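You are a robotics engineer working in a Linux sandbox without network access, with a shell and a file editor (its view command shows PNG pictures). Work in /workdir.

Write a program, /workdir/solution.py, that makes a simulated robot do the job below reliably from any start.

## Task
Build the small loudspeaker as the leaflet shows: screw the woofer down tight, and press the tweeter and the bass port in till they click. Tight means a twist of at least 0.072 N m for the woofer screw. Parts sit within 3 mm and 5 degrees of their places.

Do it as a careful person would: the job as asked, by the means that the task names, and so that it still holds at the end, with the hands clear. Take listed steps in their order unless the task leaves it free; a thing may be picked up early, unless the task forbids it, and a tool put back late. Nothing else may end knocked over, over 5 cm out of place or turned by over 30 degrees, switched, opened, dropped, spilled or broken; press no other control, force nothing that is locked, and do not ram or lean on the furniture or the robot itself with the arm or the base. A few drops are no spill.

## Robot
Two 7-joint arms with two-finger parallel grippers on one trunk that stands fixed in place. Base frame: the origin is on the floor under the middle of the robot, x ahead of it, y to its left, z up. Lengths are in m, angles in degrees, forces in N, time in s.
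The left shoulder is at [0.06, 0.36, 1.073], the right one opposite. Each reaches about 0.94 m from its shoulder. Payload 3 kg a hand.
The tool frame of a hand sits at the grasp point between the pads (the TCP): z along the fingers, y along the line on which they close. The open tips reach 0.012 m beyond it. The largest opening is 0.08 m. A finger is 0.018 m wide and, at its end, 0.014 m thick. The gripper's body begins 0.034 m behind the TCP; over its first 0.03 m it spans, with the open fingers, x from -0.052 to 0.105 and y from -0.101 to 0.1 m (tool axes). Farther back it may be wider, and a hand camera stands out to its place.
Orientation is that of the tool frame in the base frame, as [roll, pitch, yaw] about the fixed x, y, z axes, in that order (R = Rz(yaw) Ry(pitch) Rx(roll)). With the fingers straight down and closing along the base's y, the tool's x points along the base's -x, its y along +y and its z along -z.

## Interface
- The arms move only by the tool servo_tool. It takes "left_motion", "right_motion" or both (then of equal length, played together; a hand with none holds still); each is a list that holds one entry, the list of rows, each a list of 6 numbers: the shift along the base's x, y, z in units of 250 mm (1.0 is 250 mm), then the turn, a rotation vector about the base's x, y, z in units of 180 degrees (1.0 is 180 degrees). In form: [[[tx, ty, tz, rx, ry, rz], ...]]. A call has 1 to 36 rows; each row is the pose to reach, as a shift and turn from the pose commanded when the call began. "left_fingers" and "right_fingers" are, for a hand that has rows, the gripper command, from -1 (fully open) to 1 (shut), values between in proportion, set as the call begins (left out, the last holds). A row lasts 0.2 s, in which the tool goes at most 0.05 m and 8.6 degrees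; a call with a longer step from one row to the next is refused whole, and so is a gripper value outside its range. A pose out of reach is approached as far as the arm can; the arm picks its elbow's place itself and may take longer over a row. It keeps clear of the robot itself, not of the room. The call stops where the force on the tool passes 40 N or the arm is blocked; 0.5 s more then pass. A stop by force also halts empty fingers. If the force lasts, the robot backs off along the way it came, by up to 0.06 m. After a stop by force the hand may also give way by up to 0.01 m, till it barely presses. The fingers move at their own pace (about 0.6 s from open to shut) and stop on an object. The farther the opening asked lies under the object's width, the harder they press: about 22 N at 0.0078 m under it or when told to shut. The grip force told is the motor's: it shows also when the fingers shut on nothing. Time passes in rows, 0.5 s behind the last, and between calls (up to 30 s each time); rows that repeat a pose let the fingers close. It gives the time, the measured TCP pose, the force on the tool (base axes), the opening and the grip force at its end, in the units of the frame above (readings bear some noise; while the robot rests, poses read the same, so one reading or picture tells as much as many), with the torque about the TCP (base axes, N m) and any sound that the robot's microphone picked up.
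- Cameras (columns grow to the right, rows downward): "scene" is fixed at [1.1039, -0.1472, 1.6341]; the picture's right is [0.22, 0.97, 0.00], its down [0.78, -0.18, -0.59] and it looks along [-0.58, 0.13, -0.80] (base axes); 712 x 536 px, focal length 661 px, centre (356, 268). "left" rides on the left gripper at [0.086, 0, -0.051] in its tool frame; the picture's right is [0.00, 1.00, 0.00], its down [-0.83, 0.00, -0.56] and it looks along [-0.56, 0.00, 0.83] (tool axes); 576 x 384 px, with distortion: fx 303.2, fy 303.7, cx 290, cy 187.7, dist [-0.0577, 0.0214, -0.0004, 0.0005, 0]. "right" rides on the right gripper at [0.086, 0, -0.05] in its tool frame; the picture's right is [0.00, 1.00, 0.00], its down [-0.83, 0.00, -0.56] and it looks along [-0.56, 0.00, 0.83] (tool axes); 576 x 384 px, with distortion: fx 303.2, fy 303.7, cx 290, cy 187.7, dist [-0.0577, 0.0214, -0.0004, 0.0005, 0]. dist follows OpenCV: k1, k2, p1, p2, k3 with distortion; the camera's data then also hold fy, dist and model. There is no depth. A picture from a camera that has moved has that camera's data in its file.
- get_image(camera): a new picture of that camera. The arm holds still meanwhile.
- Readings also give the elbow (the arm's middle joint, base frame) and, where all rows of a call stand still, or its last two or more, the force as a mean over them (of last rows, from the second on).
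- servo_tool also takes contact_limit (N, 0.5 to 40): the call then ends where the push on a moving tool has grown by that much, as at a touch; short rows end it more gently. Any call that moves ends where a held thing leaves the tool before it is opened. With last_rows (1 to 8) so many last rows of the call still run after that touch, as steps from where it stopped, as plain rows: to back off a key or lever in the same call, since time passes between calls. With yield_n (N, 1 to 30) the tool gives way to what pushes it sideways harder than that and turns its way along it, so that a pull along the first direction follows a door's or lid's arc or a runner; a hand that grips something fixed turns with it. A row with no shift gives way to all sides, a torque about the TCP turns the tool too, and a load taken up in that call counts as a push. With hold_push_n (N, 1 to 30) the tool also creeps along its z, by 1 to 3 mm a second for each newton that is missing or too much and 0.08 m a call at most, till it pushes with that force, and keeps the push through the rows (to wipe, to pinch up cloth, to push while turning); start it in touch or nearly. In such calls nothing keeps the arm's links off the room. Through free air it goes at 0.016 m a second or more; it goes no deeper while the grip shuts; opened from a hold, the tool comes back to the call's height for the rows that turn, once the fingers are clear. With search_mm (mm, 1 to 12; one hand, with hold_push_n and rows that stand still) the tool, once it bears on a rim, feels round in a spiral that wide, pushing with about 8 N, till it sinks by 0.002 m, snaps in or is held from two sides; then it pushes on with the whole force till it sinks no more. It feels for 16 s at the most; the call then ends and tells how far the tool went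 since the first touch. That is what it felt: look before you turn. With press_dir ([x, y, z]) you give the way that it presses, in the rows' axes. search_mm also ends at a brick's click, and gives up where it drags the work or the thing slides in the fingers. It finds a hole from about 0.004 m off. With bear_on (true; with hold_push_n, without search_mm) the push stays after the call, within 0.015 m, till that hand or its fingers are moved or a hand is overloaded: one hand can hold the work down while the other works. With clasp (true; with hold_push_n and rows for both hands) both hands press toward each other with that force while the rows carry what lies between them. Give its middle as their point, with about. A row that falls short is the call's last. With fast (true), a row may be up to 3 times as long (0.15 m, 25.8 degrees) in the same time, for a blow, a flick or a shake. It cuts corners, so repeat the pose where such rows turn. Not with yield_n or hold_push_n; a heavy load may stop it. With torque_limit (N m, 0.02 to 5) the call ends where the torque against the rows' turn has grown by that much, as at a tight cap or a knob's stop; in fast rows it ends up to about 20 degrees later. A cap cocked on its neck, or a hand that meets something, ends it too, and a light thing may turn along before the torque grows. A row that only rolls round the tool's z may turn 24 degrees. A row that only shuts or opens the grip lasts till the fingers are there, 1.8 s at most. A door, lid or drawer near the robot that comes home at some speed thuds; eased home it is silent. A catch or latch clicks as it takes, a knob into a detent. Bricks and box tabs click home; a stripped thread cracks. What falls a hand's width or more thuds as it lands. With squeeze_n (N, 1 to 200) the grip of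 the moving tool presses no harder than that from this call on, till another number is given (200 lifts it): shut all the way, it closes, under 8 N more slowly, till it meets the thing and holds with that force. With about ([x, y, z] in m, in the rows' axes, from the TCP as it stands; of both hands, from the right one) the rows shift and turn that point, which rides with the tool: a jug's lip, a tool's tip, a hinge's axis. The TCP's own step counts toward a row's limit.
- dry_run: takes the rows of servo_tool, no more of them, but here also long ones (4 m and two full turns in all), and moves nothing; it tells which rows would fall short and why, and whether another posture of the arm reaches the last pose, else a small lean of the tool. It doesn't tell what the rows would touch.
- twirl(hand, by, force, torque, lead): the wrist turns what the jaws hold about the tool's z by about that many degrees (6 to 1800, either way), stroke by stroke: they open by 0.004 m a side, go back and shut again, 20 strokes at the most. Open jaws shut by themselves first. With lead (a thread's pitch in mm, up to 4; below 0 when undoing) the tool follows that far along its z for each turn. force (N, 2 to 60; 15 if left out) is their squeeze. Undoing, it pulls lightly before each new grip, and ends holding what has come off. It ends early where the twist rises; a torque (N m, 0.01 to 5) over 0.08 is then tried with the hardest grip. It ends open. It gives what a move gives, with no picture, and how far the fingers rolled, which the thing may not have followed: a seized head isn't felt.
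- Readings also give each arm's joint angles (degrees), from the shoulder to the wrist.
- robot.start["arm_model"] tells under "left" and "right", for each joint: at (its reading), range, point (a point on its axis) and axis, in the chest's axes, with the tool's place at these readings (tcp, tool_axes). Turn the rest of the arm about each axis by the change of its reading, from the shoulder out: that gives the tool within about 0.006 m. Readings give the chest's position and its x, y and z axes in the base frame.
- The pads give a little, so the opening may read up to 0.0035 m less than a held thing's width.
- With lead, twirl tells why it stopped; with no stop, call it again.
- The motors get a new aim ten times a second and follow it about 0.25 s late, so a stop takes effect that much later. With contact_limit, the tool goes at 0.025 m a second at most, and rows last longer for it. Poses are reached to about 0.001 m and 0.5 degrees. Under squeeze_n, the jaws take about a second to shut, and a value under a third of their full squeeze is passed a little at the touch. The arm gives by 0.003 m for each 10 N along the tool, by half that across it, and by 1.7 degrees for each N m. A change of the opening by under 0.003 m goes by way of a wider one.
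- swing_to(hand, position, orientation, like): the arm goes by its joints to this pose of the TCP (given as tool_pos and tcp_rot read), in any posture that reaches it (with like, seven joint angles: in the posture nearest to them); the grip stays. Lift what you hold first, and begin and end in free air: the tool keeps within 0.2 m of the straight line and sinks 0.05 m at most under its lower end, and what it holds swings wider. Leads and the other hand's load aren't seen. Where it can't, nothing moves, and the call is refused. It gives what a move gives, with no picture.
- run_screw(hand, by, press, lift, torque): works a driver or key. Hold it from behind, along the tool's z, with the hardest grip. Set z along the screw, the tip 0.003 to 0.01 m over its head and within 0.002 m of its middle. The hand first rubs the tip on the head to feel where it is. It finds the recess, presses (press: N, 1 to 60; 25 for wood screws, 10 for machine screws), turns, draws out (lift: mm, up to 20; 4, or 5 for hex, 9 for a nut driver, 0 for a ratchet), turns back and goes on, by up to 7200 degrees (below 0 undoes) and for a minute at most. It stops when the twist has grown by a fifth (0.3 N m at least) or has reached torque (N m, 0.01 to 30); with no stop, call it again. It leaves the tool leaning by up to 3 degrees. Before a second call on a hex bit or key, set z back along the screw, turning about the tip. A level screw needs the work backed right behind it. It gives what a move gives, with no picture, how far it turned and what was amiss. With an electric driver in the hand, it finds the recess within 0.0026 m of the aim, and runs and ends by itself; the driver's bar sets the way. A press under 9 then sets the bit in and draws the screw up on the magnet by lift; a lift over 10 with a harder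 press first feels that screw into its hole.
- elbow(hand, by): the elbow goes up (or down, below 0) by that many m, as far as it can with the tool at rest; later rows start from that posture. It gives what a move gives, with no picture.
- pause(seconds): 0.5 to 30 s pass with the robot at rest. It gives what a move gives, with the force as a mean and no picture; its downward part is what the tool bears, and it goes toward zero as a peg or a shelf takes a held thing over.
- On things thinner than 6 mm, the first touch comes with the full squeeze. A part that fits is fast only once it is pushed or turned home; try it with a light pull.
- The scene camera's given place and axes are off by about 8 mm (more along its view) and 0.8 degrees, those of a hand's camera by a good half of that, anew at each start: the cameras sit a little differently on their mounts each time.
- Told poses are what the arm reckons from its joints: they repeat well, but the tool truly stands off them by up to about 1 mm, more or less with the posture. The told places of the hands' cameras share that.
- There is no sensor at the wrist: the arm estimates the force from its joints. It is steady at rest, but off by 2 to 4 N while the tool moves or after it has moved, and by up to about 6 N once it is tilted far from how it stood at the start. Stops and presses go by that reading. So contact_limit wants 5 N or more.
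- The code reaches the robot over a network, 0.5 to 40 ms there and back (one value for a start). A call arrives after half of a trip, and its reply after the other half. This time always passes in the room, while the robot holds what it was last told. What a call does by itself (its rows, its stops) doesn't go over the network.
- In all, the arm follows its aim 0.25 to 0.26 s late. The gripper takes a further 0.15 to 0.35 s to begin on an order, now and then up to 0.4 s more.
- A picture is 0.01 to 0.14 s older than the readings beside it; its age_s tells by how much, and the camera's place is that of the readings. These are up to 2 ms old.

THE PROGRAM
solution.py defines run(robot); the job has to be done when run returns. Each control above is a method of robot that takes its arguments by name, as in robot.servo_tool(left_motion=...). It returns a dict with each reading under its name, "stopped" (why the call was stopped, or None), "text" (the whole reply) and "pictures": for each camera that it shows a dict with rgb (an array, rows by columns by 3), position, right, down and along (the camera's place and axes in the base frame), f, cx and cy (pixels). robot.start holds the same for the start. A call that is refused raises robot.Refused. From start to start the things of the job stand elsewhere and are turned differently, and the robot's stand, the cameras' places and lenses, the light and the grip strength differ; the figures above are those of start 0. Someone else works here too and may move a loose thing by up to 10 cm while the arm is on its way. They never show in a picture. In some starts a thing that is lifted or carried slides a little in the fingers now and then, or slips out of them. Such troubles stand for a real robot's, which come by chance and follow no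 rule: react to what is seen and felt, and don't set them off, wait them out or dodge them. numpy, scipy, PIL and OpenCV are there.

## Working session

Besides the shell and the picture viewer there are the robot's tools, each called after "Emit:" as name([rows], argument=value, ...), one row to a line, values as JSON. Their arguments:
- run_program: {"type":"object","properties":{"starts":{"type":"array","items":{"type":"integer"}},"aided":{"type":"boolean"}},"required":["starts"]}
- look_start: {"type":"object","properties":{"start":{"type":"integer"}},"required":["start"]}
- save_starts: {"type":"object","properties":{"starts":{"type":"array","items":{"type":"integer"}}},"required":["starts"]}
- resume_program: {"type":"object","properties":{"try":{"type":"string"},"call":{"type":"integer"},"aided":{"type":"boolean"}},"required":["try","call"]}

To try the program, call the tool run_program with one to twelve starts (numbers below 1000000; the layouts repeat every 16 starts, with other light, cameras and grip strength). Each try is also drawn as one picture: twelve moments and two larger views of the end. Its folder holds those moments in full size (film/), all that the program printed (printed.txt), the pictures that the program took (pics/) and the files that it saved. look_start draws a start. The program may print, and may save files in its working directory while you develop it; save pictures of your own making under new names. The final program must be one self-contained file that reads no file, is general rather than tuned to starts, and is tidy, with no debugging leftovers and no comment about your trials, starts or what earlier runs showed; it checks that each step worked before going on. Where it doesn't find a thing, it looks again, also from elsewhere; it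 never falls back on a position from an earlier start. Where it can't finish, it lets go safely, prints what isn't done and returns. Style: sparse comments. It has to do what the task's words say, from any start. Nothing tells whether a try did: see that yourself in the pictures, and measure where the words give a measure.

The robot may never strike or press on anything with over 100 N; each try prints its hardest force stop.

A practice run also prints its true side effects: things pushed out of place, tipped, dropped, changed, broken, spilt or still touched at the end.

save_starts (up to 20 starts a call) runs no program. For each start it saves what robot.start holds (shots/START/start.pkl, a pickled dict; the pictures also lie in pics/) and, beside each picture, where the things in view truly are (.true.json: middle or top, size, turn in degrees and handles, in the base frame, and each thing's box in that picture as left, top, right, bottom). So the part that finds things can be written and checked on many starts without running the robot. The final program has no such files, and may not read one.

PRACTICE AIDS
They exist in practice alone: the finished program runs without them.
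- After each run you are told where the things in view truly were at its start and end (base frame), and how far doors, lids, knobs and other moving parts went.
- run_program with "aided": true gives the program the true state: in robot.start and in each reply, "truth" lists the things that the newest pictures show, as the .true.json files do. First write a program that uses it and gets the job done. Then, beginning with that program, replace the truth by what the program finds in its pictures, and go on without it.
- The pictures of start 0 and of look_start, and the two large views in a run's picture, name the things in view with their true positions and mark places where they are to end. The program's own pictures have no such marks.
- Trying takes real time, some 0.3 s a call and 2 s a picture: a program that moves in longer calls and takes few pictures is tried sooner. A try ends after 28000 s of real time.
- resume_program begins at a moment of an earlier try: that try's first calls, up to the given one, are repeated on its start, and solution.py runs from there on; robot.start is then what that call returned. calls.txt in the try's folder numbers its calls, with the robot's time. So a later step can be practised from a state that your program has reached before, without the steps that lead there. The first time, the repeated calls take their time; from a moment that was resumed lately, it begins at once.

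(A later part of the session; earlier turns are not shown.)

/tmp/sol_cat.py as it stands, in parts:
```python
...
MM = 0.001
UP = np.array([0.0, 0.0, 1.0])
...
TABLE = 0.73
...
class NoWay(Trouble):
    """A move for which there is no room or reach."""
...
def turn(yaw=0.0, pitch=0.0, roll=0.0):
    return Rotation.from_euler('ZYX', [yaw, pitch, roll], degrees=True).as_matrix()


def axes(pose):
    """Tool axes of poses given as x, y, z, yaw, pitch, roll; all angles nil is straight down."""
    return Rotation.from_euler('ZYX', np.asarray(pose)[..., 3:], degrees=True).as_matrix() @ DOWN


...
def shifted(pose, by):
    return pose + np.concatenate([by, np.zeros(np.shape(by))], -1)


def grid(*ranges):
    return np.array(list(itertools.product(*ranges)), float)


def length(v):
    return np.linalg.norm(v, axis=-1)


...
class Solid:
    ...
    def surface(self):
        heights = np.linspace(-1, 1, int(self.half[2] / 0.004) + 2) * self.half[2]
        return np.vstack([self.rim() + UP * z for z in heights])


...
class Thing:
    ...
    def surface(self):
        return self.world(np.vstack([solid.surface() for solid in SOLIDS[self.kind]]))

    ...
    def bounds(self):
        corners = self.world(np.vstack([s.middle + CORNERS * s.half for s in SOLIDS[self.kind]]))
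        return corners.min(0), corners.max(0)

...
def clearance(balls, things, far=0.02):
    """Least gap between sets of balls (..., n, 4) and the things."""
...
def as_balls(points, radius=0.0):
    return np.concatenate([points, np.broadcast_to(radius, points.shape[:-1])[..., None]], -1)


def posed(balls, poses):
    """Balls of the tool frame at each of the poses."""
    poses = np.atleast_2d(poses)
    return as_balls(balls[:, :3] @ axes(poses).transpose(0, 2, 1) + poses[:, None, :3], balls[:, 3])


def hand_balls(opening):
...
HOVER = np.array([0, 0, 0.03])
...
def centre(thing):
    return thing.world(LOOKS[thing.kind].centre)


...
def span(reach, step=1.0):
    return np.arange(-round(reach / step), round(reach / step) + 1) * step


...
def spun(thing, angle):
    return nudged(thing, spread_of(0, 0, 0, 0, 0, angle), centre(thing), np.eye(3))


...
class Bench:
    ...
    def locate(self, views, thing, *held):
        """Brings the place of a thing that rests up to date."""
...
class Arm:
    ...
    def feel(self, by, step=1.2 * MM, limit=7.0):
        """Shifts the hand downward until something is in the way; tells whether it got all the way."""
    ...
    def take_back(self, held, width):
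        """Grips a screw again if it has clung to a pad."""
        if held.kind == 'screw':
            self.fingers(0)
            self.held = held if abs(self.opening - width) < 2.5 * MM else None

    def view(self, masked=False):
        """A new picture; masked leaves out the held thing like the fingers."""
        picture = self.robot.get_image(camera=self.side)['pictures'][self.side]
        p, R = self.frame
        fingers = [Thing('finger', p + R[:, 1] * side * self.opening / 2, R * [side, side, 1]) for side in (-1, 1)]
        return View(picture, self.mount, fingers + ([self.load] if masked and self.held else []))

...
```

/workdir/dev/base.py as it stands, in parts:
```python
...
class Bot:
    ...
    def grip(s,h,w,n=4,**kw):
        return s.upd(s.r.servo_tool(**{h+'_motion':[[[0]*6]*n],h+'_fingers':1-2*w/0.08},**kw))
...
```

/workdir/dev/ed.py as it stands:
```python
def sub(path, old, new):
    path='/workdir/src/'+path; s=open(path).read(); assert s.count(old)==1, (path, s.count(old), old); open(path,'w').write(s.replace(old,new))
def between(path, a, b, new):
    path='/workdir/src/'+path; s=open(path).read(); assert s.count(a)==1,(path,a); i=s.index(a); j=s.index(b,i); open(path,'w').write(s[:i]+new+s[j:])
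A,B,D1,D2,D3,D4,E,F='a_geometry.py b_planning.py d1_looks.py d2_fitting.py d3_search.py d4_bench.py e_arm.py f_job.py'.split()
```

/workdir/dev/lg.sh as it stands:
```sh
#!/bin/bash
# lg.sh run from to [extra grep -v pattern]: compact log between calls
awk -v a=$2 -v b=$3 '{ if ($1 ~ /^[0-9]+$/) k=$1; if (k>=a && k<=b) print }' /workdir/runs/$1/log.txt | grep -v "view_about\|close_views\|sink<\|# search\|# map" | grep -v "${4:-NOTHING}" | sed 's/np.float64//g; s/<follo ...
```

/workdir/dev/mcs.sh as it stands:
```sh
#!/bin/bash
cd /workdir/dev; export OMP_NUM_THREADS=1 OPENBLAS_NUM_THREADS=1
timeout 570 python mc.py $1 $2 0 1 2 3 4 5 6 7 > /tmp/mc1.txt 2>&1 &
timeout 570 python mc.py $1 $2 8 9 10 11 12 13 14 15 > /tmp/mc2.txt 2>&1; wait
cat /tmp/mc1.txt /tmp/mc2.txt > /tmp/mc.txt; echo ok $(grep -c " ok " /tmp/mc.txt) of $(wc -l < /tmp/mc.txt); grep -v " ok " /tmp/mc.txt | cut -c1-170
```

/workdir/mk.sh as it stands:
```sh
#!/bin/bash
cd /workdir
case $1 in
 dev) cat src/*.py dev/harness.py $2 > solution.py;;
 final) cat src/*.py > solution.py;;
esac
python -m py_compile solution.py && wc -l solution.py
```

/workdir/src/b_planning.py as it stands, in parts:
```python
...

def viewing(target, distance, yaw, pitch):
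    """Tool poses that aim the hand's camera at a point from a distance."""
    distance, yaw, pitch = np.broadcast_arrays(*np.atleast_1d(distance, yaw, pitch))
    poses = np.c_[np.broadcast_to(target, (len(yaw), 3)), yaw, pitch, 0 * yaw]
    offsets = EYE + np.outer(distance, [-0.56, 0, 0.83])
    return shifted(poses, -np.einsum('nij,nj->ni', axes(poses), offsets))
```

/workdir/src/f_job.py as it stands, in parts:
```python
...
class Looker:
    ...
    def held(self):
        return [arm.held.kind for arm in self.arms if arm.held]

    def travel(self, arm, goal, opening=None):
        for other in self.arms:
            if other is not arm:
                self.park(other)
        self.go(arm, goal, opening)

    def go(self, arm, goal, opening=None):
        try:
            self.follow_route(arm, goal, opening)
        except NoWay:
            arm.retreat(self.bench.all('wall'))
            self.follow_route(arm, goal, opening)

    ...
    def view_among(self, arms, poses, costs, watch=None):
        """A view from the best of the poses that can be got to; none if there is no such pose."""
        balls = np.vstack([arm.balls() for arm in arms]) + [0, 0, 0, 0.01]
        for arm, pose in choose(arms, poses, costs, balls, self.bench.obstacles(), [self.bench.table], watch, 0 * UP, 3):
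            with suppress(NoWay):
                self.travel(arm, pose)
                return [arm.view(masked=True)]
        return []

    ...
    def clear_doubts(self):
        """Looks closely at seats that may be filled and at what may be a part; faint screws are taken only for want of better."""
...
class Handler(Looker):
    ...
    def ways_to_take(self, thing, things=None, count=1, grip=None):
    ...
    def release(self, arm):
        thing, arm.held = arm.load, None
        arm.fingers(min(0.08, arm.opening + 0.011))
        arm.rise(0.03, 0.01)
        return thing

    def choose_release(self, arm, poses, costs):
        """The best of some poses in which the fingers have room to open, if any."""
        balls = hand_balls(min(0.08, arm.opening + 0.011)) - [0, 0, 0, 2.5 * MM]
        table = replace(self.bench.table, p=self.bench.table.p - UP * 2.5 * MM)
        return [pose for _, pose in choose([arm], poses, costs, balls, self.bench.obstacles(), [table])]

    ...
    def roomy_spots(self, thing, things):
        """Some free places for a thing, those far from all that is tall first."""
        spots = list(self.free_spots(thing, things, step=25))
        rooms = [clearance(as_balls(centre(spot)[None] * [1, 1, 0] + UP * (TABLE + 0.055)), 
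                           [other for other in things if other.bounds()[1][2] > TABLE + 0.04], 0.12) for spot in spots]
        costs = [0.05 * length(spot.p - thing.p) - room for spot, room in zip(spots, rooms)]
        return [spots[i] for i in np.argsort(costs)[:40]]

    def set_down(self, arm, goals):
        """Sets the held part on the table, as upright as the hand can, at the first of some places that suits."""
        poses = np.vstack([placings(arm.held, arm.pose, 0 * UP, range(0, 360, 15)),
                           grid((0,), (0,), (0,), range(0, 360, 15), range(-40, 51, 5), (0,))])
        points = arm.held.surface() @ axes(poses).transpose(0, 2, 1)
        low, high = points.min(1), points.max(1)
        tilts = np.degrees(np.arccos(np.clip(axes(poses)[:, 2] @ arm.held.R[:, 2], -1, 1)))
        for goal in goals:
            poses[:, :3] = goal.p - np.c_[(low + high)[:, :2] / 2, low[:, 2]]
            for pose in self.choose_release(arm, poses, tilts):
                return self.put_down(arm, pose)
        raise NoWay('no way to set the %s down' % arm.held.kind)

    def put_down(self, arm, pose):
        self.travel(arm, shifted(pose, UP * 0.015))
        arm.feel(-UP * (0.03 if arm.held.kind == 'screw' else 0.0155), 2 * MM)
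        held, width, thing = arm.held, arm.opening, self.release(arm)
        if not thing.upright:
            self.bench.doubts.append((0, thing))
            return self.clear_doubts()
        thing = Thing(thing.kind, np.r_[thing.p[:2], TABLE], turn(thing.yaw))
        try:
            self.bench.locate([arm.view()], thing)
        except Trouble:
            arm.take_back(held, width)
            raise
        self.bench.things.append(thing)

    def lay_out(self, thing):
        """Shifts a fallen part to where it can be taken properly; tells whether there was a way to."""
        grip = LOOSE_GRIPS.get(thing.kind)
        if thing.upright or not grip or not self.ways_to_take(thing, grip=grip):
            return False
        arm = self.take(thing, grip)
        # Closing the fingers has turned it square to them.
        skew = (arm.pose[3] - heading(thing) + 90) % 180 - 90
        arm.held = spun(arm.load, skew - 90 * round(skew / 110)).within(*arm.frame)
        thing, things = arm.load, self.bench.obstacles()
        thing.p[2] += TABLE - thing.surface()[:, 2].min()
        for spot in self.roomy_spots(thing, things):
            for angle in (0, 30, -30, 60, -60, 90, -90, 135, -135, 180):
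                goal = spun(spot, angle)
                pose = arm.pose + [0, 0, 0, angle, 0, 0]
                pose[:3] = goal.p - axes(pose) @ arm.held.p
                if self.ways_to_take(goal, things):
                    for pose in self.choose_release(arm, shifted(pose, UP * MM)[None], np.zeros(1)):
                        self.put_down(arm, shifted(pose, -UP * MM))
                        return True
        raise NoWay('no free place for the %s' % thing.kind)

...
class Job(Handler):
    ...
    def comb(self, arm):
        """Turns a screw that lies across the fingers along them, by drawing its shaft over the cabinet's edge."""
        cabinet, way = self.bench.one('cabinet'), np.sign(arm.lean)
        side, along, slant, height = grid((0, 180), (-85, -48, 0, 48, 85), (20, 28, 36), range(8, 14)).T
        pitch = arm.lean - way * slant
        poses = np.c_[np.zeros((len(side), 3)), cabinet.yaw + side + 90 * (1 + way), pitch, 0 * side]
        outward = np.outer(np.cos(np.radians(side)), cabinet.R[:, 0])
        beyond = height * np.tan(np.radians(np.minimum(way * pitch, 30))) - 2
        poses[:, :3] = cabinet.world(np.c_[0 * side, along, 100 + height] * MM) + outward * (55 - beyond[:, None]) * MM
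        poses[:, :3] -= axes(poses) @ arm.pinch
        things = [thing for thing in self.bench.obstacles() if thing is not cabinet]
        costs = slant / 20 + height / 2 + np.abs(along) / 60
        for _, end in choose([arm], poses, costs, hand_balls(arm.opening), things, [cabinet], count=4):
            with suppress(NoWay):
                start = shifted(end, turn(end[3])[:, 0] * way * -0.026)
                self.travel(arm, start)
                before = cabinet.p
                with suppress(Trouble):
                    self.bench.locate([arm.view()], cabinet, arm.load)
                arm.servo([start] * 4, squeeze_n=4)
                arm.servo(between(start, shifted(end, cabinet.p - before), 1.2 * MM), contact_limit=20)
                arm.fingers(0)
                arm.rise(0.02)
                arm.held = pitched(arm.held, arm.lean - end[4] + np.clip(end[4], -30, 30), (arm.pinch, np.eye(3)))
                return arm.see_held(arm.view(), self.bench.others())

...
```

```bash
cd /workdir; cat > dev/e_tmp.py <<'EOF'
from ed import *
between(F,'''        points = arm.held.surface() @ axes(poses)''','''    def put_down''','''        tilts = np.degrees(np.arccos(np.clip(axes(poses)[:, 2] @ arm.held.R[:, 2], -1, 1)))
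        for goal in goals:
            for pose in self.choose_release(arm, lowered(arm.held, poses, goal.p), tilts):
                return self.put_down(arm, pose)
        raise NoWay('no way to set the %s down' % arm.held.kind)

''')
between(F,'''        for spot in self.roomy_spots(thing, things):
            for angle''','''        raise NoWay('no free place''','''        tips = span(20, 5)
        for spot in self.roomy_spots(thing, things):
            for angle in (0, 30, -30, 60, -60, 90, -90, 120, -120, 150, -150, 180):
                if self.ways_to_take(spun(spot, angle), things):
                    poses = arm.pose + grid((0,), (0,), (0,), (angle,), tips, (0,))
                    poses = lowered(arm.held, poses, np.r_[centre(spot)[:2], TABLE], hand_balls(arm.opening))
                    for pose in self.choose_release(arm, shifted(poses, UP * MM), np.abs(tips) / 5):
                        self.put_down(arm, shifted(pose, -UP * MM))
                        return True
''')
sub(B,'''def viewing(''','''def lowered(held, poses, spot, hand=np.zeros((0, 4))):
    """The same tool poses, shifted till a held thing is over a spot and it or the hand rests on its level."""
    poses = poses * [0, 0, 0, 1, 1, 1]
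    points = posed(as_balls(held.surface()), poses)
    balls = np.hstack([points, posed(hand, poses)])
    middles = (points.min(1) + points.max(1))[:, :2] / 2
    return shifted(poses, spot - np.c_[middles, (balls[..., 2] - balls[..., 3]).min(1)])


def viewing(''')
EOF
cd dev; python e_tmp.py; cd ..; ./mk.sh final; dev/mcs.sh screw 4
```

```text
2075 solution.py
ok 57 of 64
2 2 [145, 13] -14 FAIL no room to take the screw ['fetch']  1s 
2 3 [210, 18] -43 FAIL no room to take the screw ['fetch']  1s 
5 1 [249, 68] -82 FAIL no room to take the screw ['fetch']  2s 
5 3 [-67, 35] 47 FAIL no room to take the screw ['fetch']  5s 
6 3 [105, -91] 67 FAIL no room to take the screw ['fetch']  1s 
10 2 [126, 38] -45 FAIL no room to take the screw ['fetch']  1s 
13 0 [207, 41] 147 FAIL no free way for the left arm ['fetch', 'lay_out', 'put_down', 'travel', 'go', 'follow_route', 'route'] l:driv[-21,0] l:scre~[87,5] 8s {'retreat': 
```

```bash
cd /workdir; dev/mcs.sh tweeter 3; dev/mcs.sh port 3
```

```text
ok 42 of 48
3 1 [-116, 59] 24 FAIL the tweeter did not go in ['insert'] r:twee~[24,-5] r:twee[24,10] 4s 
4 1 [-135, -82] 24 FAIL no way to place the tweeter ['way_to_place'] r:twee[24,10] 2s 
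5 1 [-144, 125] -3 FAIL no way to place the tweeter ['way_to_place'] r:twee~[87,15] l:twee[-67,10] 4s 
6 1 [-88, 22] -59 FAIL no way to place the tweeter ['way_to_place'] r:port[4,0] l:twee~[-159,35] l:twee[-39,10] 8s {'move': ('left', [0.4, 0.05, 0.8, 60.0, -10.0, -0.0])}
9 2 [10, 171] -27 FAIL no way to place the tweeter ['way_to_place'] l:twee~[63,30] l:twee[-27,25] 5s 
11 1 [-135, 111] -29 FAIL no way to place the tweeter ['way_to_place'] l:twee[-29,10] 2s 
ok 47 of 48
9 2 [-82, -107] -27 FAIL no way to place the port ['way_to_place'] r:port~[163,30] l:port[-137,50] 5s 
```

```bash
cd /workdir; cat > dev/e_tmp.py <<'EOF'
from ed import *
between(F,'''        for goal in goals:
            for pose in self.choose_release''','''    def lay_out''','''        if not any(self.put_down(arm, lowered(arm.held, poses, goal.p), tilts) for goal in goals):
            raise NoWay('no way to set the %s down' % arm.held.kind)

    def put_down(self, arm, poses, costs):
        """Leaves the held part on the table in the best of some poses; tells whether any of them suited."""
        poses = self.choose_release(arm, shifted(poses, UP * MM), costs)
        if not poses or not self.reach(arm, shifted(poses[0], UP * 0.014)):
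            return False
        arm.feel(-UP * (0.03 if arm.held.kind == 'screw' else 0.0155), 2 * MM)
        held, width, thing = arm.held, arm.opening, self.release(arm)
        if not thing.upright:
            self.bench.doubts.append((0, thing))
            self.clear_doubts()
            return True
        thing = Thing(thing.kind, np.r_[thing.p[:2], TABLE], turn(thing.yaw))
        try:
            self.bench.locate([arm.view()], thing)
        except Trouble:
            arm.take_back(held, width)
            raise
        self.bench.things.append(thing)
        return True

''')
between(F,'''                    poses = lowered(arm.held, poses, np.r_''','''        raise NoWay('no free place''','''                    poses = lowered(arm.held, poses, np.r_[centre(spot)[:2], TABLE], hand_balls(arm.opening))
                    if self.put_down(arm, poses, np.abs(tips) / 5):
                        return True
''')
sub(F,'''    def go(self, arm, goal, opening=None):''','''    def reach(self, arm, goal, opening=None):
        """Travels to a pose if there is a way; tells whether there was."""
        with suppress(NoWay):
            self.travel(arm, goal, opening)
            return True
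        return False

    def go(self, arm, goal, opening=None):''')
sub(F,'''            with suppress(NoWay):
                self.travel(arm, pose)
                return [arm.view(masked=True)]
''','''            if self.reach(arm, pose):
                return [arm.view(masked=True)]
''')
sub(F,'''            with suppress(NoWay):
                self.travel(arm, shifted(pose, HOVER), grip.opening * MM)
                return arm, pose
''','''            if self.reach(arm, shifted(pose, HOVER), grip.opening * MM):
                return arm, pose
''')
sub(F,'''            with suppress(NoWay):
                start = shifted(end, turn(end[3])[:, 0] * way * -0.026)
                self.travel(arm, start)
''','''            start = shifted(end, turn(end[3])[:, 0] * way * -0.026)
            if self.reach(arm, start):
''')
sub(F,'''        rooms = [clearance(as_balls(centre(spot)[None] * [1, 1, 0] + UP * (TABLE + 0.055)), 
                           [other for other in things if other.bounds()[1][2] > TABLE + 0.04], 0.12) for spot in spots]
        costs = [0.05 * length(spot.p - thing.p) - room for spot, room in zip(spots, rooms)]
''','''        tall = [other for other in things if other.bounds()[1][2] > TABLE + 0.04]
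        costs = [0.05 * length(spot.p - thing.p) - clearance(np.array([[*centre(spot)[:2], TABLE + 0.055, 0]]), tall, 0.12)
                 for spot in spots]
''')
EOF
cd dev; python e_tmp.py; cd ..; ./mk.sh final; dev/mcs.sh screw 4;  dev/mcs.sh woofer 2
```

```text
2081 solution.py
ok 58 of 64
2 2 [145, 13] -14 FAIL no room to take the screw ['fetch']  2s 
2 3 [210, 18] -43 FAIL no room to take the screw ['fetch']  1s 
5 1 [249, 68] -82 FAIL no room to take the screw ['fetch']  2s 
5 3 [-67, 35] 47 FAIL no room to take the screw ['fetch']  4s 
6 3 [105, -91] 67 FAIL no room to take the screw ['fetch']  1s 
10 2 [126, 38] -45 FAIL no room to take the screw ['fetch']  1s 
ok 27 of 32
5 0 [-135, -77] 20 FAIL no way to place the woofer ['way_to_place'] l:woof~[-160,25] r:woof[20,5] 4s {'move': ('right', [0.42, 0.01, 0.8, -30.0, -30.0, -0.0])}
5 1 [-173, -63] -3 FAIL no way to place the woofer ['way_to_place'] r:woof~[177,30] r:woof[-3,10] 3s 
11 1 [-103, -41] -29 FAIL no way to place the woofer ['way_to_place'] r:woof~[151,50] l:woof~[-149,45] r:woof[91,30] 7s {'move': ('right', [0.46, 0.18, 0.8, -15.0, -40.0,
12 1 [-117, 8] -17 FAIL no way to place the woofer ['way_to_place'] r:woof~[-17,-10] r:woof[-17,5] 4s 
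15 1 [-137, -14] -10 FAIL no way to place the woofer ['way_to_place'] r:woof~[20,5] r:woof[20,5] 5s 
```

```bash
cd /workdir; (cat dev/fumble.py; echo "PLAN={'woofer':1,'tweeter':1,'port':1}; ONLY=['woofer','tweeter','port']; STOP_AFTER=4; DROP=True") > /tmp/t.py; ./mk.sh dev /tmp/t.py
```

```text
2188 solution.py
```

Emit:
run_program(starts=[10,11,12,13,5], aided=true)

```text
start 10: the program ran to its end; ended at 943 s after 383 calls; force stops 0; side effects: none; picture: runs/058_start10/film.png
truly, at the start (base frame, m): loudspeaker cabinet middle [0.545, 0.071, 0.78], turned 4.0 degrees; woofer middle [0.412, 0.164, 0.753], turned 135.0 degrees; woofer screw middle [0.445, 0.031, 0.74], turned 0.0 degrees; woofer screw middle [0.629, 0.052, 0.74], turned 24.0 degrees; woofer screw middle [0.63, 0.207, 0.74], turned 63.0 degrees; woofer screw middle [0.711, 0.105, 0.74], turned -45.0 degrees; tweeter middle [0.533, 0.26, 0.742], turned -153.0 degrees; bass port middle [0.398, 0.032, 0.762], turned 40.0 degrees; loudspeaker leaflet middle [0.668, 0.433, 0.863], turned 3.0 degrees; electric cross screwdriver middle [0.709, 0.197, 0.889], turned 8.0 degrees; way bar (green end pushed in: it drives in; red: o middle [0.71, 0.193, 0.838], slid to 0.005 (shut -0.005, open 0.005); electric cross screwdriver shaft middle [0.709, 0.198, 0.785], turned to -0.0 degrees (shut 0.0, open 360.0); yellow screwdriver block middle [0.709, 0.198, 0.765], turned 8.0 degrees
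truly, at the end (base frame, m): loudspeaker cabinet middle [0.546, 0.071, 0.78], turned 4.0 degrees; woofer middle [0.423, 0.227, 0.753], turned -15.0 degrees; woofer screw middle [0.485, 0.002, 0.733], turned 25.0 degrees; woofer screw middle [0.629, 0.052, 0.74], turned 24.0 degrees; woofer screw middle [0.63, 0.207, 0.74], turned 63.0 degrees; woofer screw middle [0.711, 0.105, 0.74], turned -45.0 degrees; tweeter middle [0.533, 0.26, 0.742], turned -153.0 degrees; bass port middle [0.184, 0.012, 0.061], turned 82.0 degrees
truly, parts that move: way bar (green end pushed in: it drives in; red: o slides from -5 (shut) to 5 (open) mm: 5 at the start, 5 to 5 on the way, 5 at the end; electric cross screwdriver shaft turns from 0 (shut) to 360 (open) degrees: -0 at the start, -0 to -0 on the way, -0 at the end
  call 49 fingers<spoilt<fetch<fit ['heard: thud']
Setback: Trouble('FUMBLED') call 49 pic 19 ['fit', 'fetch', 'spoilt']
Setback: NoWay('no way to place the woofer') call 120 pic 42 ['fit', 'way_to_place']
Setback: NoWay('no way to place the woofer') call 188 pic 63 ['fit', 'way_to_place']
Setback: NoWay('no way to place the woofer') call 278 pic 90 ['fit', 'way_to_place']
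Setback: NoWay('no way to place the woofer') call 382 pic 123 ['fit', 'way_to_place']
Not done: set the woofer in; set the tweeter in; press the tweeter home; set the bass port in; press the bass port home.
calls 383 t 943.5

start 11: the program ran to its end; ended at 444 s after 228 calls; force stops 0; side effects: none; picture: runs/058_start11/film.png
truly, at the start (base frame, m): loudspeaker cabinet middle [0.545, 0.003, 0.78], turned -1.0 degrees; woofer middle [0.407, -0.032, 0.753], turned 0.0 degrees; woofer screw middle [0.657, -0.141, 0.74], turned -173.0 degrees; woofer screw middle [0.498, -0.153, 0.74], turned 56.0 degrees; woofer screw middle [0.799, 0.06, 0.74], turned 51.0 degrees; woofer screw middle [0.706, -0.063, 0.74], turned 81.0 degrees; tweeter middle [0.377, 0.154, 0.742], turned 170.0 degrees; bass port middle [0.409, -0.11, 0.762], turned -67.0 degrees; electric cross screwdriver middle [0.68, 0.117, 0.889], turned 28.0 degrees; loudspeaker leaflet middle [0.596, 0.328, 0.863], turned -10.0 degrees; way bar (green end pushed in: it drives in; red: o middle [0.682, 0.113, 0.838], slid to 0.005 (shut -0.005, open 0.005); electric cross screwdriver shaft middle [0.68, 0.118, 0.785], turned to -0.0 degrees (shut 0.0, open 360.0); yellow screwdriver block middle [0.68, 0.118, 0.765], turned 28.0 degrees; cross screwdriver middle [0.74, -0.1, 0.745], turned 0.0 degrees; woofer screw block middle [0.715, -0.027, 0.742], turned 0.0 degrees
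truly, at the end (base frame, m): loudspeaker cabinet middle [0.545, 0.003, 0.78], turned -1.0 degrees; woofer middle [0.545, 0.003, 0.819], turned -1.0 degrees; woofer screw middle [0.657, -0.141, 0.74], turned -173.0 degrees; woofer screw middle [0.498, -0.153, 0.74], turned 56.0 degrees; woofer screw middle [0.799, 0.06, 0.74], turned 51.0 degrees; woofer screw middle [0.706, -0.063, 0.74], turned 81.0 degrees; tweeter middle [0.546, 0.07, 0.827], turned -177.0 degrees; bass port middle [0.543, -0.064, 0.803], turned -160.0 degrees
truly, parts that move: way bar (green end pushed in: it drives in; red: o slides from -5 (shut) to 5 (open) mm: 5 at the start, 5 to 5 on the way, 5 at the end; electric cross screwdriver shaft turns from 0 (shut) to 360 (open) degrees: -0 at the start, -0 to -0 on the way, -0 at the end
Setback: Trouble('FUMBLED') call 60 pic 21 ['fit', 'fetch', 'spoilt']
  call 114 fingers<spoilt<fetch<fit ['heard: thud']
Setback: Trouble('FUMBLED') call 114 pic 36 ['fit', 'fetch', 'spoilt']
  call 176 fingers<spoilt<fetch<fit ['heard: thud']
Setback: Trouble('FUMBLED') call 176 pic 52 ['fit', 'fetch', 'spoilt']
The loudspeaker is built.
calls 228 t 444.0

start 12: the program ran to its end; ended at 901 s after 369 calls; force stops 0; side effects: nearfield tweeter is still touched; nearfield tweeter was dropped, not set down; picture: runs/058_start12/film.png
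truly, at the start (base frame, m): loudspeaker cabinet middle [0.555, -0.012, 0.78], turned 0.0 degrees; woofer middle [0.426, -0.016, 0.753], turned 24.0 degrees; woofer screw middle [0.478, -0.149, 0.74], turned -128.0 degrees; woofer screw middle [0.642, 0.115, 0.74], turned -150.0 degrees; woofer screw middle [0.8, -0.043, 0.74], turned 134.0 degrees; woofer screw middle [0.559, 0.108, 0.74], turned 54.0 degrees; tweeter middle [0.387, 0.088, 0.742], turned 83.0 degrees; bass port middle [0.493, 0.128, 0.762], turned 168.0 degrees; loudspeaker leaflet middle [0.591, 0.319, 0.863], turned -7.0 degrees; electric cross screwdriver middle [0.725, 0.089, 0.889], turned -13.0 degrees; way bar (green end pushed in: it drives in; red: o middle [0.724, 0.085, 0.838], slid to 0.005 (shut -0.005, open 0.005); electric cross screwdriver shaft middle [0.725, 0.09, 0.785], turned to -0.0 degrees (shut 0.0, open 360.0); yellow screwdriver block middle [0.726, 0.09, 0.765], turned -13.0 degrees; woofer screw block middle [0.715, -0.027, 0.742], turned 0.0 degrees
truly, at the end (base frame, m): loudspeaker cabinet middle [0.555, -0.012, 0.78], turned 0.0 degrees; woofer middle [0.555, -0.012, 0.819], turned 0.0 degrees; woofer screw middle [0.478, -0.149, 0.74], turned -128.0 degrees; woofer screw middle [0.8, -0.043, 0.74], turned 134.0 degrees; bass port middle [0.493, 0.128, 0.762], turned 168.0 degrees
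truly, parts that move: way bar (green end pushed in: it drives in; red: o slides from -5 (shut) to 5 (open) mm: 5 at the start, 5 to 5 on the way, 5 at the end; electric cross screwdriver shaft turns from 0 (shut) to 360 (open) degrees: -0 at the start, -0 to -0 on the way, -0 at the end
Setback: Trouble('FUMBLED') call 74 pic 25 ['fit', 'fetch', 'spoilt']
  call 126 fingers<spoilt<fetch<fit ['heard: thud, thud']
Setback: Trouble('FUMBLED') call 126 pic 40 ['fit', 'fetch', 'spoilt']
Setback: Trouble('the tweeter is not in sight') call 172 pic 57 ['fit', 'fetch', 'one']
Setback: Trouble('the tweeter is not in sight') call 221 pic 74 ['fit', 'fetch', 'one']
Setback: Trouble('the tweeter is not in sight') call 290 pic 97 ['fit', 'fetch', 'one']
Setback: Trouble('the tweeter is not in sight') call 367 pic 124 ['fit', 'fetch', 'one']
Not done: set the tweeter in; press the tweeter home; set the bass port in; press the bass port home.
calls 369 t 901.0

start 13: the program ran to its end; ended at 1436 s after 627 calls; force stops 0; side effects: none; picture: runs/058_start13/film.png
truly, at the start (base frame, m): loudspeaker cabinet middle [0.554, 0.062, 0.78], turned 5.0 degrees; woofer middle [0.423, 0.268, 0.753], turned -90.0 degrees; woofer screw middle [0.349, 0.063, 0.74], turned 15.0 degrees; woofer screw middle [0.643, 0.216, 0.74], turned -87.0 degrees; woofer screw middle [0.453, 0.177, 0.74], turned 145.0 degrees; woofer screw middle [0.789, 0.109, 0.74], turned -176.0 degrees; tweeter middle [0.54, 0.252, 0.742], turned -108.0 degrees; bass port middle [0.433, 0.113, 0.762], turned 84.0 degrees; loudspeaker leaflet middle [0.57, 0.45, 0.863], turned -4.0 degrees; electric cross screwdriver middle [0.732, 0.188, 0.889], turned -21.0 degrees; way bar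 (green end pushed in: it drives in; red: o middle [0.731, 0.184, 0.838], slid to 0.005 (shut -0.005, open 0.005); electric cross screwdriver shaft middle [0.732, 0.189, 0.785], turned to -0.0 degrees (shut 0.0, open 360.0); cross screwdriver middle [0.755, -0.001, 0.745], turned 14.0 degrees; yellow screwdriver block middle [0.733, 0.189, 0.765], turned -21.0 degrees; woofer screw block middle [0.715, 0.073, 0.742], turned 0.0 degrees
truly, at the end (base frame, m): loudspeaker cabinet middle [0.497, 0.059, 0.78], turned 29.0 degrees; woofer middle [0.497, 0.059, 0.819], turned 29.0 degrees; woofer screw middle [0.349, 0.063, 0.74], turned 15.0 degrees; woofer screw middle [0.643, 0.216, 0.74], turned -87.0 degrees; woofer screw middle [0.453, 0.177, 0.74], turned 145.0 degrees; woofer screw middle [0.789, 0.109, 0.74], turned -176.0 degrees; tweeter middle [0.464, 0.117, 0.827], turned -42.0 degrees; bass port middle [0.417, 0.058, 0.763], turned 104.0 degrees
truly, parts that move: way bar (green end pushed in: it drives in; red: o slides from -5 (shut) to 5 (open) mm: 5 at the start, 5 to 5 on the way, 5 at the end; electric cross screwdriver shaft turns from 0 (shut) to 360 (open) degrees: -0 at the start, -0 to -0 on the way, -0 at the end
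Setback: Trouble('FUMBLED') call 71 pic 25 ['fit', 'fetch', 'spoilt']
Setback: NoWay('no way to place the woofer') call 111 pic 38 ['fit', 'way_to_place']
  call 193 fingers<spoilt<fetch<fit ['heard: thud']
Setback: Trouble('FUMBLED') call 193 pic 61 ['fit', 'fetch', 'spoilt']
  call 232 fingers<spoilt<make_room<fetch ['heard: thud']
Setback: Trouble('FUMBLED') call 232 pic 74 ['fit', 'fetch', 'make_room', 'spoilt']
Setback: Trouble('the cabinet is not where it was seen') call 308 pic 98 ['fit', 'insert', 'aim', 'locate']
  call 357 retreat<travel<reach<close_vie ['right hand out of reach, approached as far as the arm can: row 16 (row 16: the arm would m']
Setback: Trouble('the port is not in sight') call 416 pic 126 ['fit', 'fetch', 'one']
Setback: Trouble('the port is not in sight') call 457 pic 143 ['fit', 'fetch', 'one']
Setback: Trouble('the port is not in sight') call 503 pic 160 ['fit', 'fetch', 'one']
Setback: Trouble('the port is not in sight') call 554 pic 179 ['fit', 'fetch', 'one']
  call 606 retreat<travel<reach<close_vie ['left hand out of reach, approached as far as the arm can: row 25 (row 25: the arm is stret']
Setback: Trouble('the port is not in sight') call 625 pic 204 ['fit', 'fetch', 'one']
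Not done: set the bass port in; press the bass port home.
calls 627 t 1436.1

start 5: the program ran to its end; ended at 790 s after 338 calls; force stops 0; side effects: none; picture: runs/058_start5/film.png
truly, at the start (base frame, m): loudspeaker cabinet middle [0.555, 0.095, 0.78], turned 1.0 degrees; woofer middle [0.4, 0.014, 0.753], turned 36.0 degrees; woofer screw middle [0.789, 0.166, 0.74], turned 147.0 degrees; woofer screw middle [0.469, 0.103, 0.74], turned -138.0 degrees; woofer screw middle [0.664, 0.109, 0.74], turned 28.0 degrees; woofer screw middle [0.552, 0.251, 0.74], turned -162.0 degrees; tweeter middle [0.439, 0.205, 0.742], turned -2.0 degrees; bass port middle [0.418, 0.106, 0.762], turned -75.0 degrees; loudspeaker leaflet middle [0.577, 0.401, 0.863], turned 5.0 degrees; electric cross screwdriver middle [0.689, 0.186, 0.889], turned -16.0 degrees; way bar (green end pushed in: it drives in; red: o middle [0.688, 0.182, 0.838], slid to 0.005 (shut -0.005, open 0.005); cross screwdriver middle [0.737, -0.004, 0.745], turned 6.0 degrees; electric cross screwdriver shaft middle [0.689, 0.187, 0.785], turned to -0.0 degrees (shut 0.0, open 360.0); yellow screwdriver block middle [0.69, 0.187, 0.765], turned -16.0 degrees; driver valve middle [0.899, 0.008, 0.786], turned -115.0 degrees; woofer screw block middle [0.715, 0.073, 0.742], turned 0.0 degrees
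truly, at the end (base frame, m): loudspeaker cabinet middle [0.556, 0.095, 0.78], turned 2.0 degrees; woofer middle [0.556, 0.095, 0.819], turned 2.0 degrees; woofer screw middle [0.789, 0.166, 0.74], turned 147.0 degrees; woofer screw middle [0.664, 0.109, 0.74], turned 28.0 degrees; woofer screw middle [0.552, 0.251, 0.74], turned -162.0 degrees; bass port middle [0.418, 0.106, 0.762], turned -75.0 degrees
truly, parts that move: way bar (green end pushed in: it drives in; red: o slides from -5 (shut) to 5 (open) mm: 5 at the start, 5 to 5 on the way, 5 at the end; electric cross screwdriver shaft turns from 0 (shut) to 360 (open) degrees: -0 at the start, -0 to -0 on the way, -0 at the end
  call 53 retreat<travel<reach<close_vie ['left hand out of reach, approached as far as the arm can: row 22 (row 22: the arm is stret']
Setback: Trouble('FUMBLED') call 68 pic 23 ['fit', 'fetch', 'spoilt']
  call 120 fingers<spoilt<fetch<fit ['heard: thud, thud']
Setback: Trouble('FUMBLED') call 120 pic 38 ['fit', 'fetch', 'spoilt']
Setback: Trouble('the tweeter is not in sight') call 144 pic 49 ['fit', 'fetch', 'one']
  call 186 retreat<travel<reach<close_vie ['left hand out of reach, approached as far as the arm can: row 22 (row 22: the arm is stret']
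Setback: Trouble('the tweeter is not in sight') call 189 pic 64 ['fit', 'fetch', 'one']
Setback: Trouble('the tweeter is not in sight') call 261 pic 87 ['fit', 'fetch', 'one']
Setback: Trouble('the tweeter is not in sight') call 336 pic 110 ['fit', 'fetch', 'one']
Not done: set the tweeter in; press the tweeter home; set the bass port in; press the bass port home.
calls 338 t 790.0
```

```bash
cd /workdir; W=190 dev/lg.sh 058_start10 45 200 "swing_home\|fingers<rel\|rise<\|move<park" | head -70; grep "# search woofer\|# search port" runs/058_start10/log.txt | sed 's/np.float64//g' | cut -c1-140
```

```text
45 r fingers<grasp<take [0.4124,0.1636,0.7802] [179.9,-0.3,144.6] w0.0567 q[61,40,-5,108,7,33,87] 
46 pic 19 right take
   # gripped 0.72 woofer err [ 0.3 -0.4 -0. ] yaw -0.5 tilt 0.2/0 hand [-35.4   0.3   0.1]
47 r move [0.4125,0.1628,0.8555] [180.0,-0.2,144.6] w0.0567 q[62,31,-6,109,5,40,88] 
48 r move [0.463,0.1289,0.9005] [180.0,-0.3,144.6] w0.0567 q[58,27,-8,108,5,45,82] 
49 r fingers [0.4631,0.1288,0.9004] [180.0,-0.2,144.6] w0.0766 q[58,27,-8,108,5,45,82] ['heard: thud']
   # SETBACK Trouble('FUMBLED') 
100 l move<park<reach<approach<grasp<take [0.4999,0.311,1.2895] [-179.9,0.1,180.0] w0.08 q[33,-21,-21,107,-7,93,13] 
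102 r move<reach<approach<grasp<take [0.442,0.0659,0.8025] [179.9,10.1,-176.0] w0.0617 q[31,30,16,124,-38,23,75] 
103 pic 39 right grasp<take
   # locate 0.66 woofer err [-1.2 -0.   0.5] yaw 0.1 tilt 180.0/180
104 r feel<grasp<take [0.4406,0.0666,0.7787] [179.9,10.1,-176.0] w0.0617 q[33,33,13,123,-41,21,78] 
105 r feel<grasp<take [0.4407,0.0657,0.7723] [179.9,10.1,-176.0] w0.0617 q[33,34,12,123,-41,20,78] 
106 r fingers<grasp<take [0.4407,0.0659,0.7724] [-180.0,10.1,-176.0] w0.0445 q[33,34,12,123,-41,20,78] 
107 r fingers<grasp<take [0.4407,0.0659,0.7724] [-180.0,10.1,-176.0] w0.0445 q[33,34,12,123,-41,20,78] 
108 pic 40 right take
   # gripped 0.76 woofer err [-1.1 -0.5  0.5] yaw 0.0 tilt 179.8/180 hand [  4.  -10.1  -0. ]
   # way_to_place raised NoWay('no way to place the woofer') last share 0.76
109 r move<reach<put_down<<genexpr><set_down<empty_hands<fit [0.4409,0.0653,0.8765] [-180.0,10.0,-176.0] w0.0445 q[27,20,22,127,-29,30,67] 
110 r move<reach<put_down<<genexpr><set_down<empty_hands<fit [0.3998,0.2592,0.8287] [-179.8,-50.0,-45.5] w0.0445 q[61,67,23,56,-62,96,-44] 
111 r move<reach<put_down<<genexpr><set_down<empty_hands<fit [0.401,0.2586,0.8035] [-179.9,-49.9,-45.0] w0.0445 q[61,69,22,55,-62,94,-44] 
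112 r feel<put_down<<genexpr><set_down<empty_hands<fit [0.401,0.2593,0.789] [-180.0,-49.9,-44.9] w0.0445 q[62,71,22,53,-62,94,-44] 
   # SETBACK NoWay('no way to place the woofer') 
167 r move<park<reach<approach<grasp<take [0.48,-0.3807,1.1999] [179.9,0.3,-180.0] w0.0554 q[17,-27,-16,126,-7,80,4] 
169 l move<reach<approach<grasp<take [0.4497,0.2255,0.8025] [-179.7,-10.1,94.4] w0.0619 q[16,14,3,149,-26,24,-43] 
170 pic 60 left grasp<take
   # locate 0.49 woofer err [-1.5  1.5  0.5] yaw 0.6 tilt 180.0/180
171 l feel<grasp<take [0.4497,0.2274,0.7778] [-179.7,-10.1,94.6] w0.0619 q[16,18,1,148,-29,20,-40] 
172 l feel<grasp<take [0.45,0.2269,0.7728] [-179.7,-10.1,94.6] w0.0619 q[17,19,1,148,-30,20,-39] 
173 l fingers<grasp<take [0.4492,0.2267,0.7727] [179.9,-10.2,94.6] w0.0439 q[17,19,0,148,-30,19,-38] 
174 l fingers<grasp<take [0.4492,0.2267,0.7727] [179.9,-10.2,94.6] w0.0439 q[17,19,0,148,-30,19,-38] 
175 pic 61 left take
   # gripped 0.50 woofer err [-1.3  1.2  0.5] yaw 0.4 tilt 178.9/180 hand [-85.4  10.2   0.1]
   # way_to_place raised NoWay('no way to place the woofer') last share 0.50
176 l move<reach<put_down<<genexpr><set_down<empty_hands<fit [0.4491,0.2269,0.8771] [-180.0,-10.1,94.6] w0.0439 q[14,0,6,151,-17,34,-51] 
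177 l move<reach<put_down<<genexpr><set_down<empty_hands<fit [0.4317,0.2332,0.8784] [180.0,34.7,-57.4] w0.0439 q[18,10,8,136,-20,66,-197] 
178 l move<reach<put_down<<genexpr><set_down<empty_hands<fit [0.4298,0.2353,0.7995] [179.6,40.2,-75.1] w0.0439 q[20,22,8,136,-36,59,-197] 
179 l feel<put_down<<genexpr><set_down<empty_hands<fit [0.4297,0.2349,0.7846] [179.7,40.1,-75.6] w0.0439 q[20,24,8,136,-38,57,-196] ['touch']
180 l feel<put_down<<genexpr><set_down<empty_hands<fit [0.4297,0.235,0.7846] [179.7,40.0,-75.6] w0.0439 q[20,24,8,136,-38,57,-196] 
   # SETBACK NoWay('no way to place the woofer') 
   # search woofer 17 [((0.88), [411.0, 164.0, 730.0], 0), ((0.14), [367.0, 124.0, 730.0], 0), ((0.08), [461.0, 194.0, 730.0], 0)]
   # search port 17 [((0.78), [397.0, 32.0, 730.0], 0), ((0.13), [539.0, 230.0, 730.0], 0), ((0.04), [502.0, 183.0, 730.0], 0), ((0.04), [35
   # search woofer 9 [((0.58), [442.0, 66.0, 776.0], 180), ((0.08), [556.0, 215.0, 730.0], 0), ((0.11), [913.0, 233.0, 776.0], 180), ((0.09)
   # search port 9 [((0.21), [543.0, 138.0, 895.0], 180), ((0.19), [590.0, 188.0, 743.0], 85), ((0.19), [713.0, 247.0, 743.0], 85), ((0.18),
   # search port 2 [((0.09), [542.0, 140.0, 843.0], 85), ((0.07), [551.0, 135.0, 843.0], 85)]
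   # search port 2 [((0.07), [553.0, 194.0, 730.0], 0)]
   # search port 2 [((0.02), [675.0, 246.0, 730.0], 0)]
   # search port 2 [((0.15), [538.0, 69.0, 895.0], 180)]
   # search woofer 2 [((0.07), [429.0, 235.0, 730.0], 0)]
   # search woofer 9 [((0.7), [450.0, 226.0, 776.0], 180), ((0.11), [550.0, 211.0, 730.0], 0), ((0.16), [447.0, 168.0, 776.0], 180), ((0.04)
   # search port 9 [((0.25), [541.0, 139.0, 895.0], 180), ((0.18), [473.0, 109.0, 743.0], 85), ((0.17), [439.0, 442.0, 795.0], 180), ((0.16)
   # search port 2 [((0.12), [536.0, 149.0, 843.0], 85)]
   # search port 2 [((0.1), [469.0, 160.0, 743.0], 85)]
   # search woofer 2 [((0.1), [416.0, 271.0, 730.0], 0)]
   # search woofer 9 [((0.73), [429.0, 295.0, 776.0], 180), ((0.1), [489.0, 282.0, 730.0], 0), ((0.09), [494.0, 205.0, 730.0], 0), ((0.15), 
   # search port 9 [((0.37), [456.0, 262.0, 743.0], 85), ((0.24), [543.0, 128.0, 899.0], 169), ((0.16), [538.0, 69.0, 895.0], 180), ((0.08),
   # search woofer 2 [((0.55), [428.0, 295.0, 776.0], 180)]
   # search port 2 [((0.0), [416.0, 285.0, 730.0], 0)]
   # search port 2 [((0.11), [533.0, 127.0, 843.0], 85)]
   # search woofer 2 [((0.52), [454.0, 234.0, 776.0], 180)]
   # search woofer 9 [((0.75), [455.0, 234.0, 776.0], 180)]
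   # search port 9 [((0.34), [454.0, 191.0, 743.0], 85), ((0.2), [542.0, 138.0, 895.0], 180), ((0.19), [538.0, 68.0, 895.0], 180), ((0.19), 
   # search woofer 2 [((0.49), [454.0, 235.0, 776.0], 180)]
   # search port 2 [((0.0), [451.0, 211.0, 730.0], 0)]
   # search port 2 [((0.08), [549.0, 130.0, 843.0], 85)]
   # search port 2 [((0.15), [549.0, 77.0, 894.0], 178)]
   # search port 2 [((0.08), [550.0, 192.0, 730.0], 0)]
   # search woofer 2 [((0.49), [422.0, 227.0, 776.0], 180)]
```

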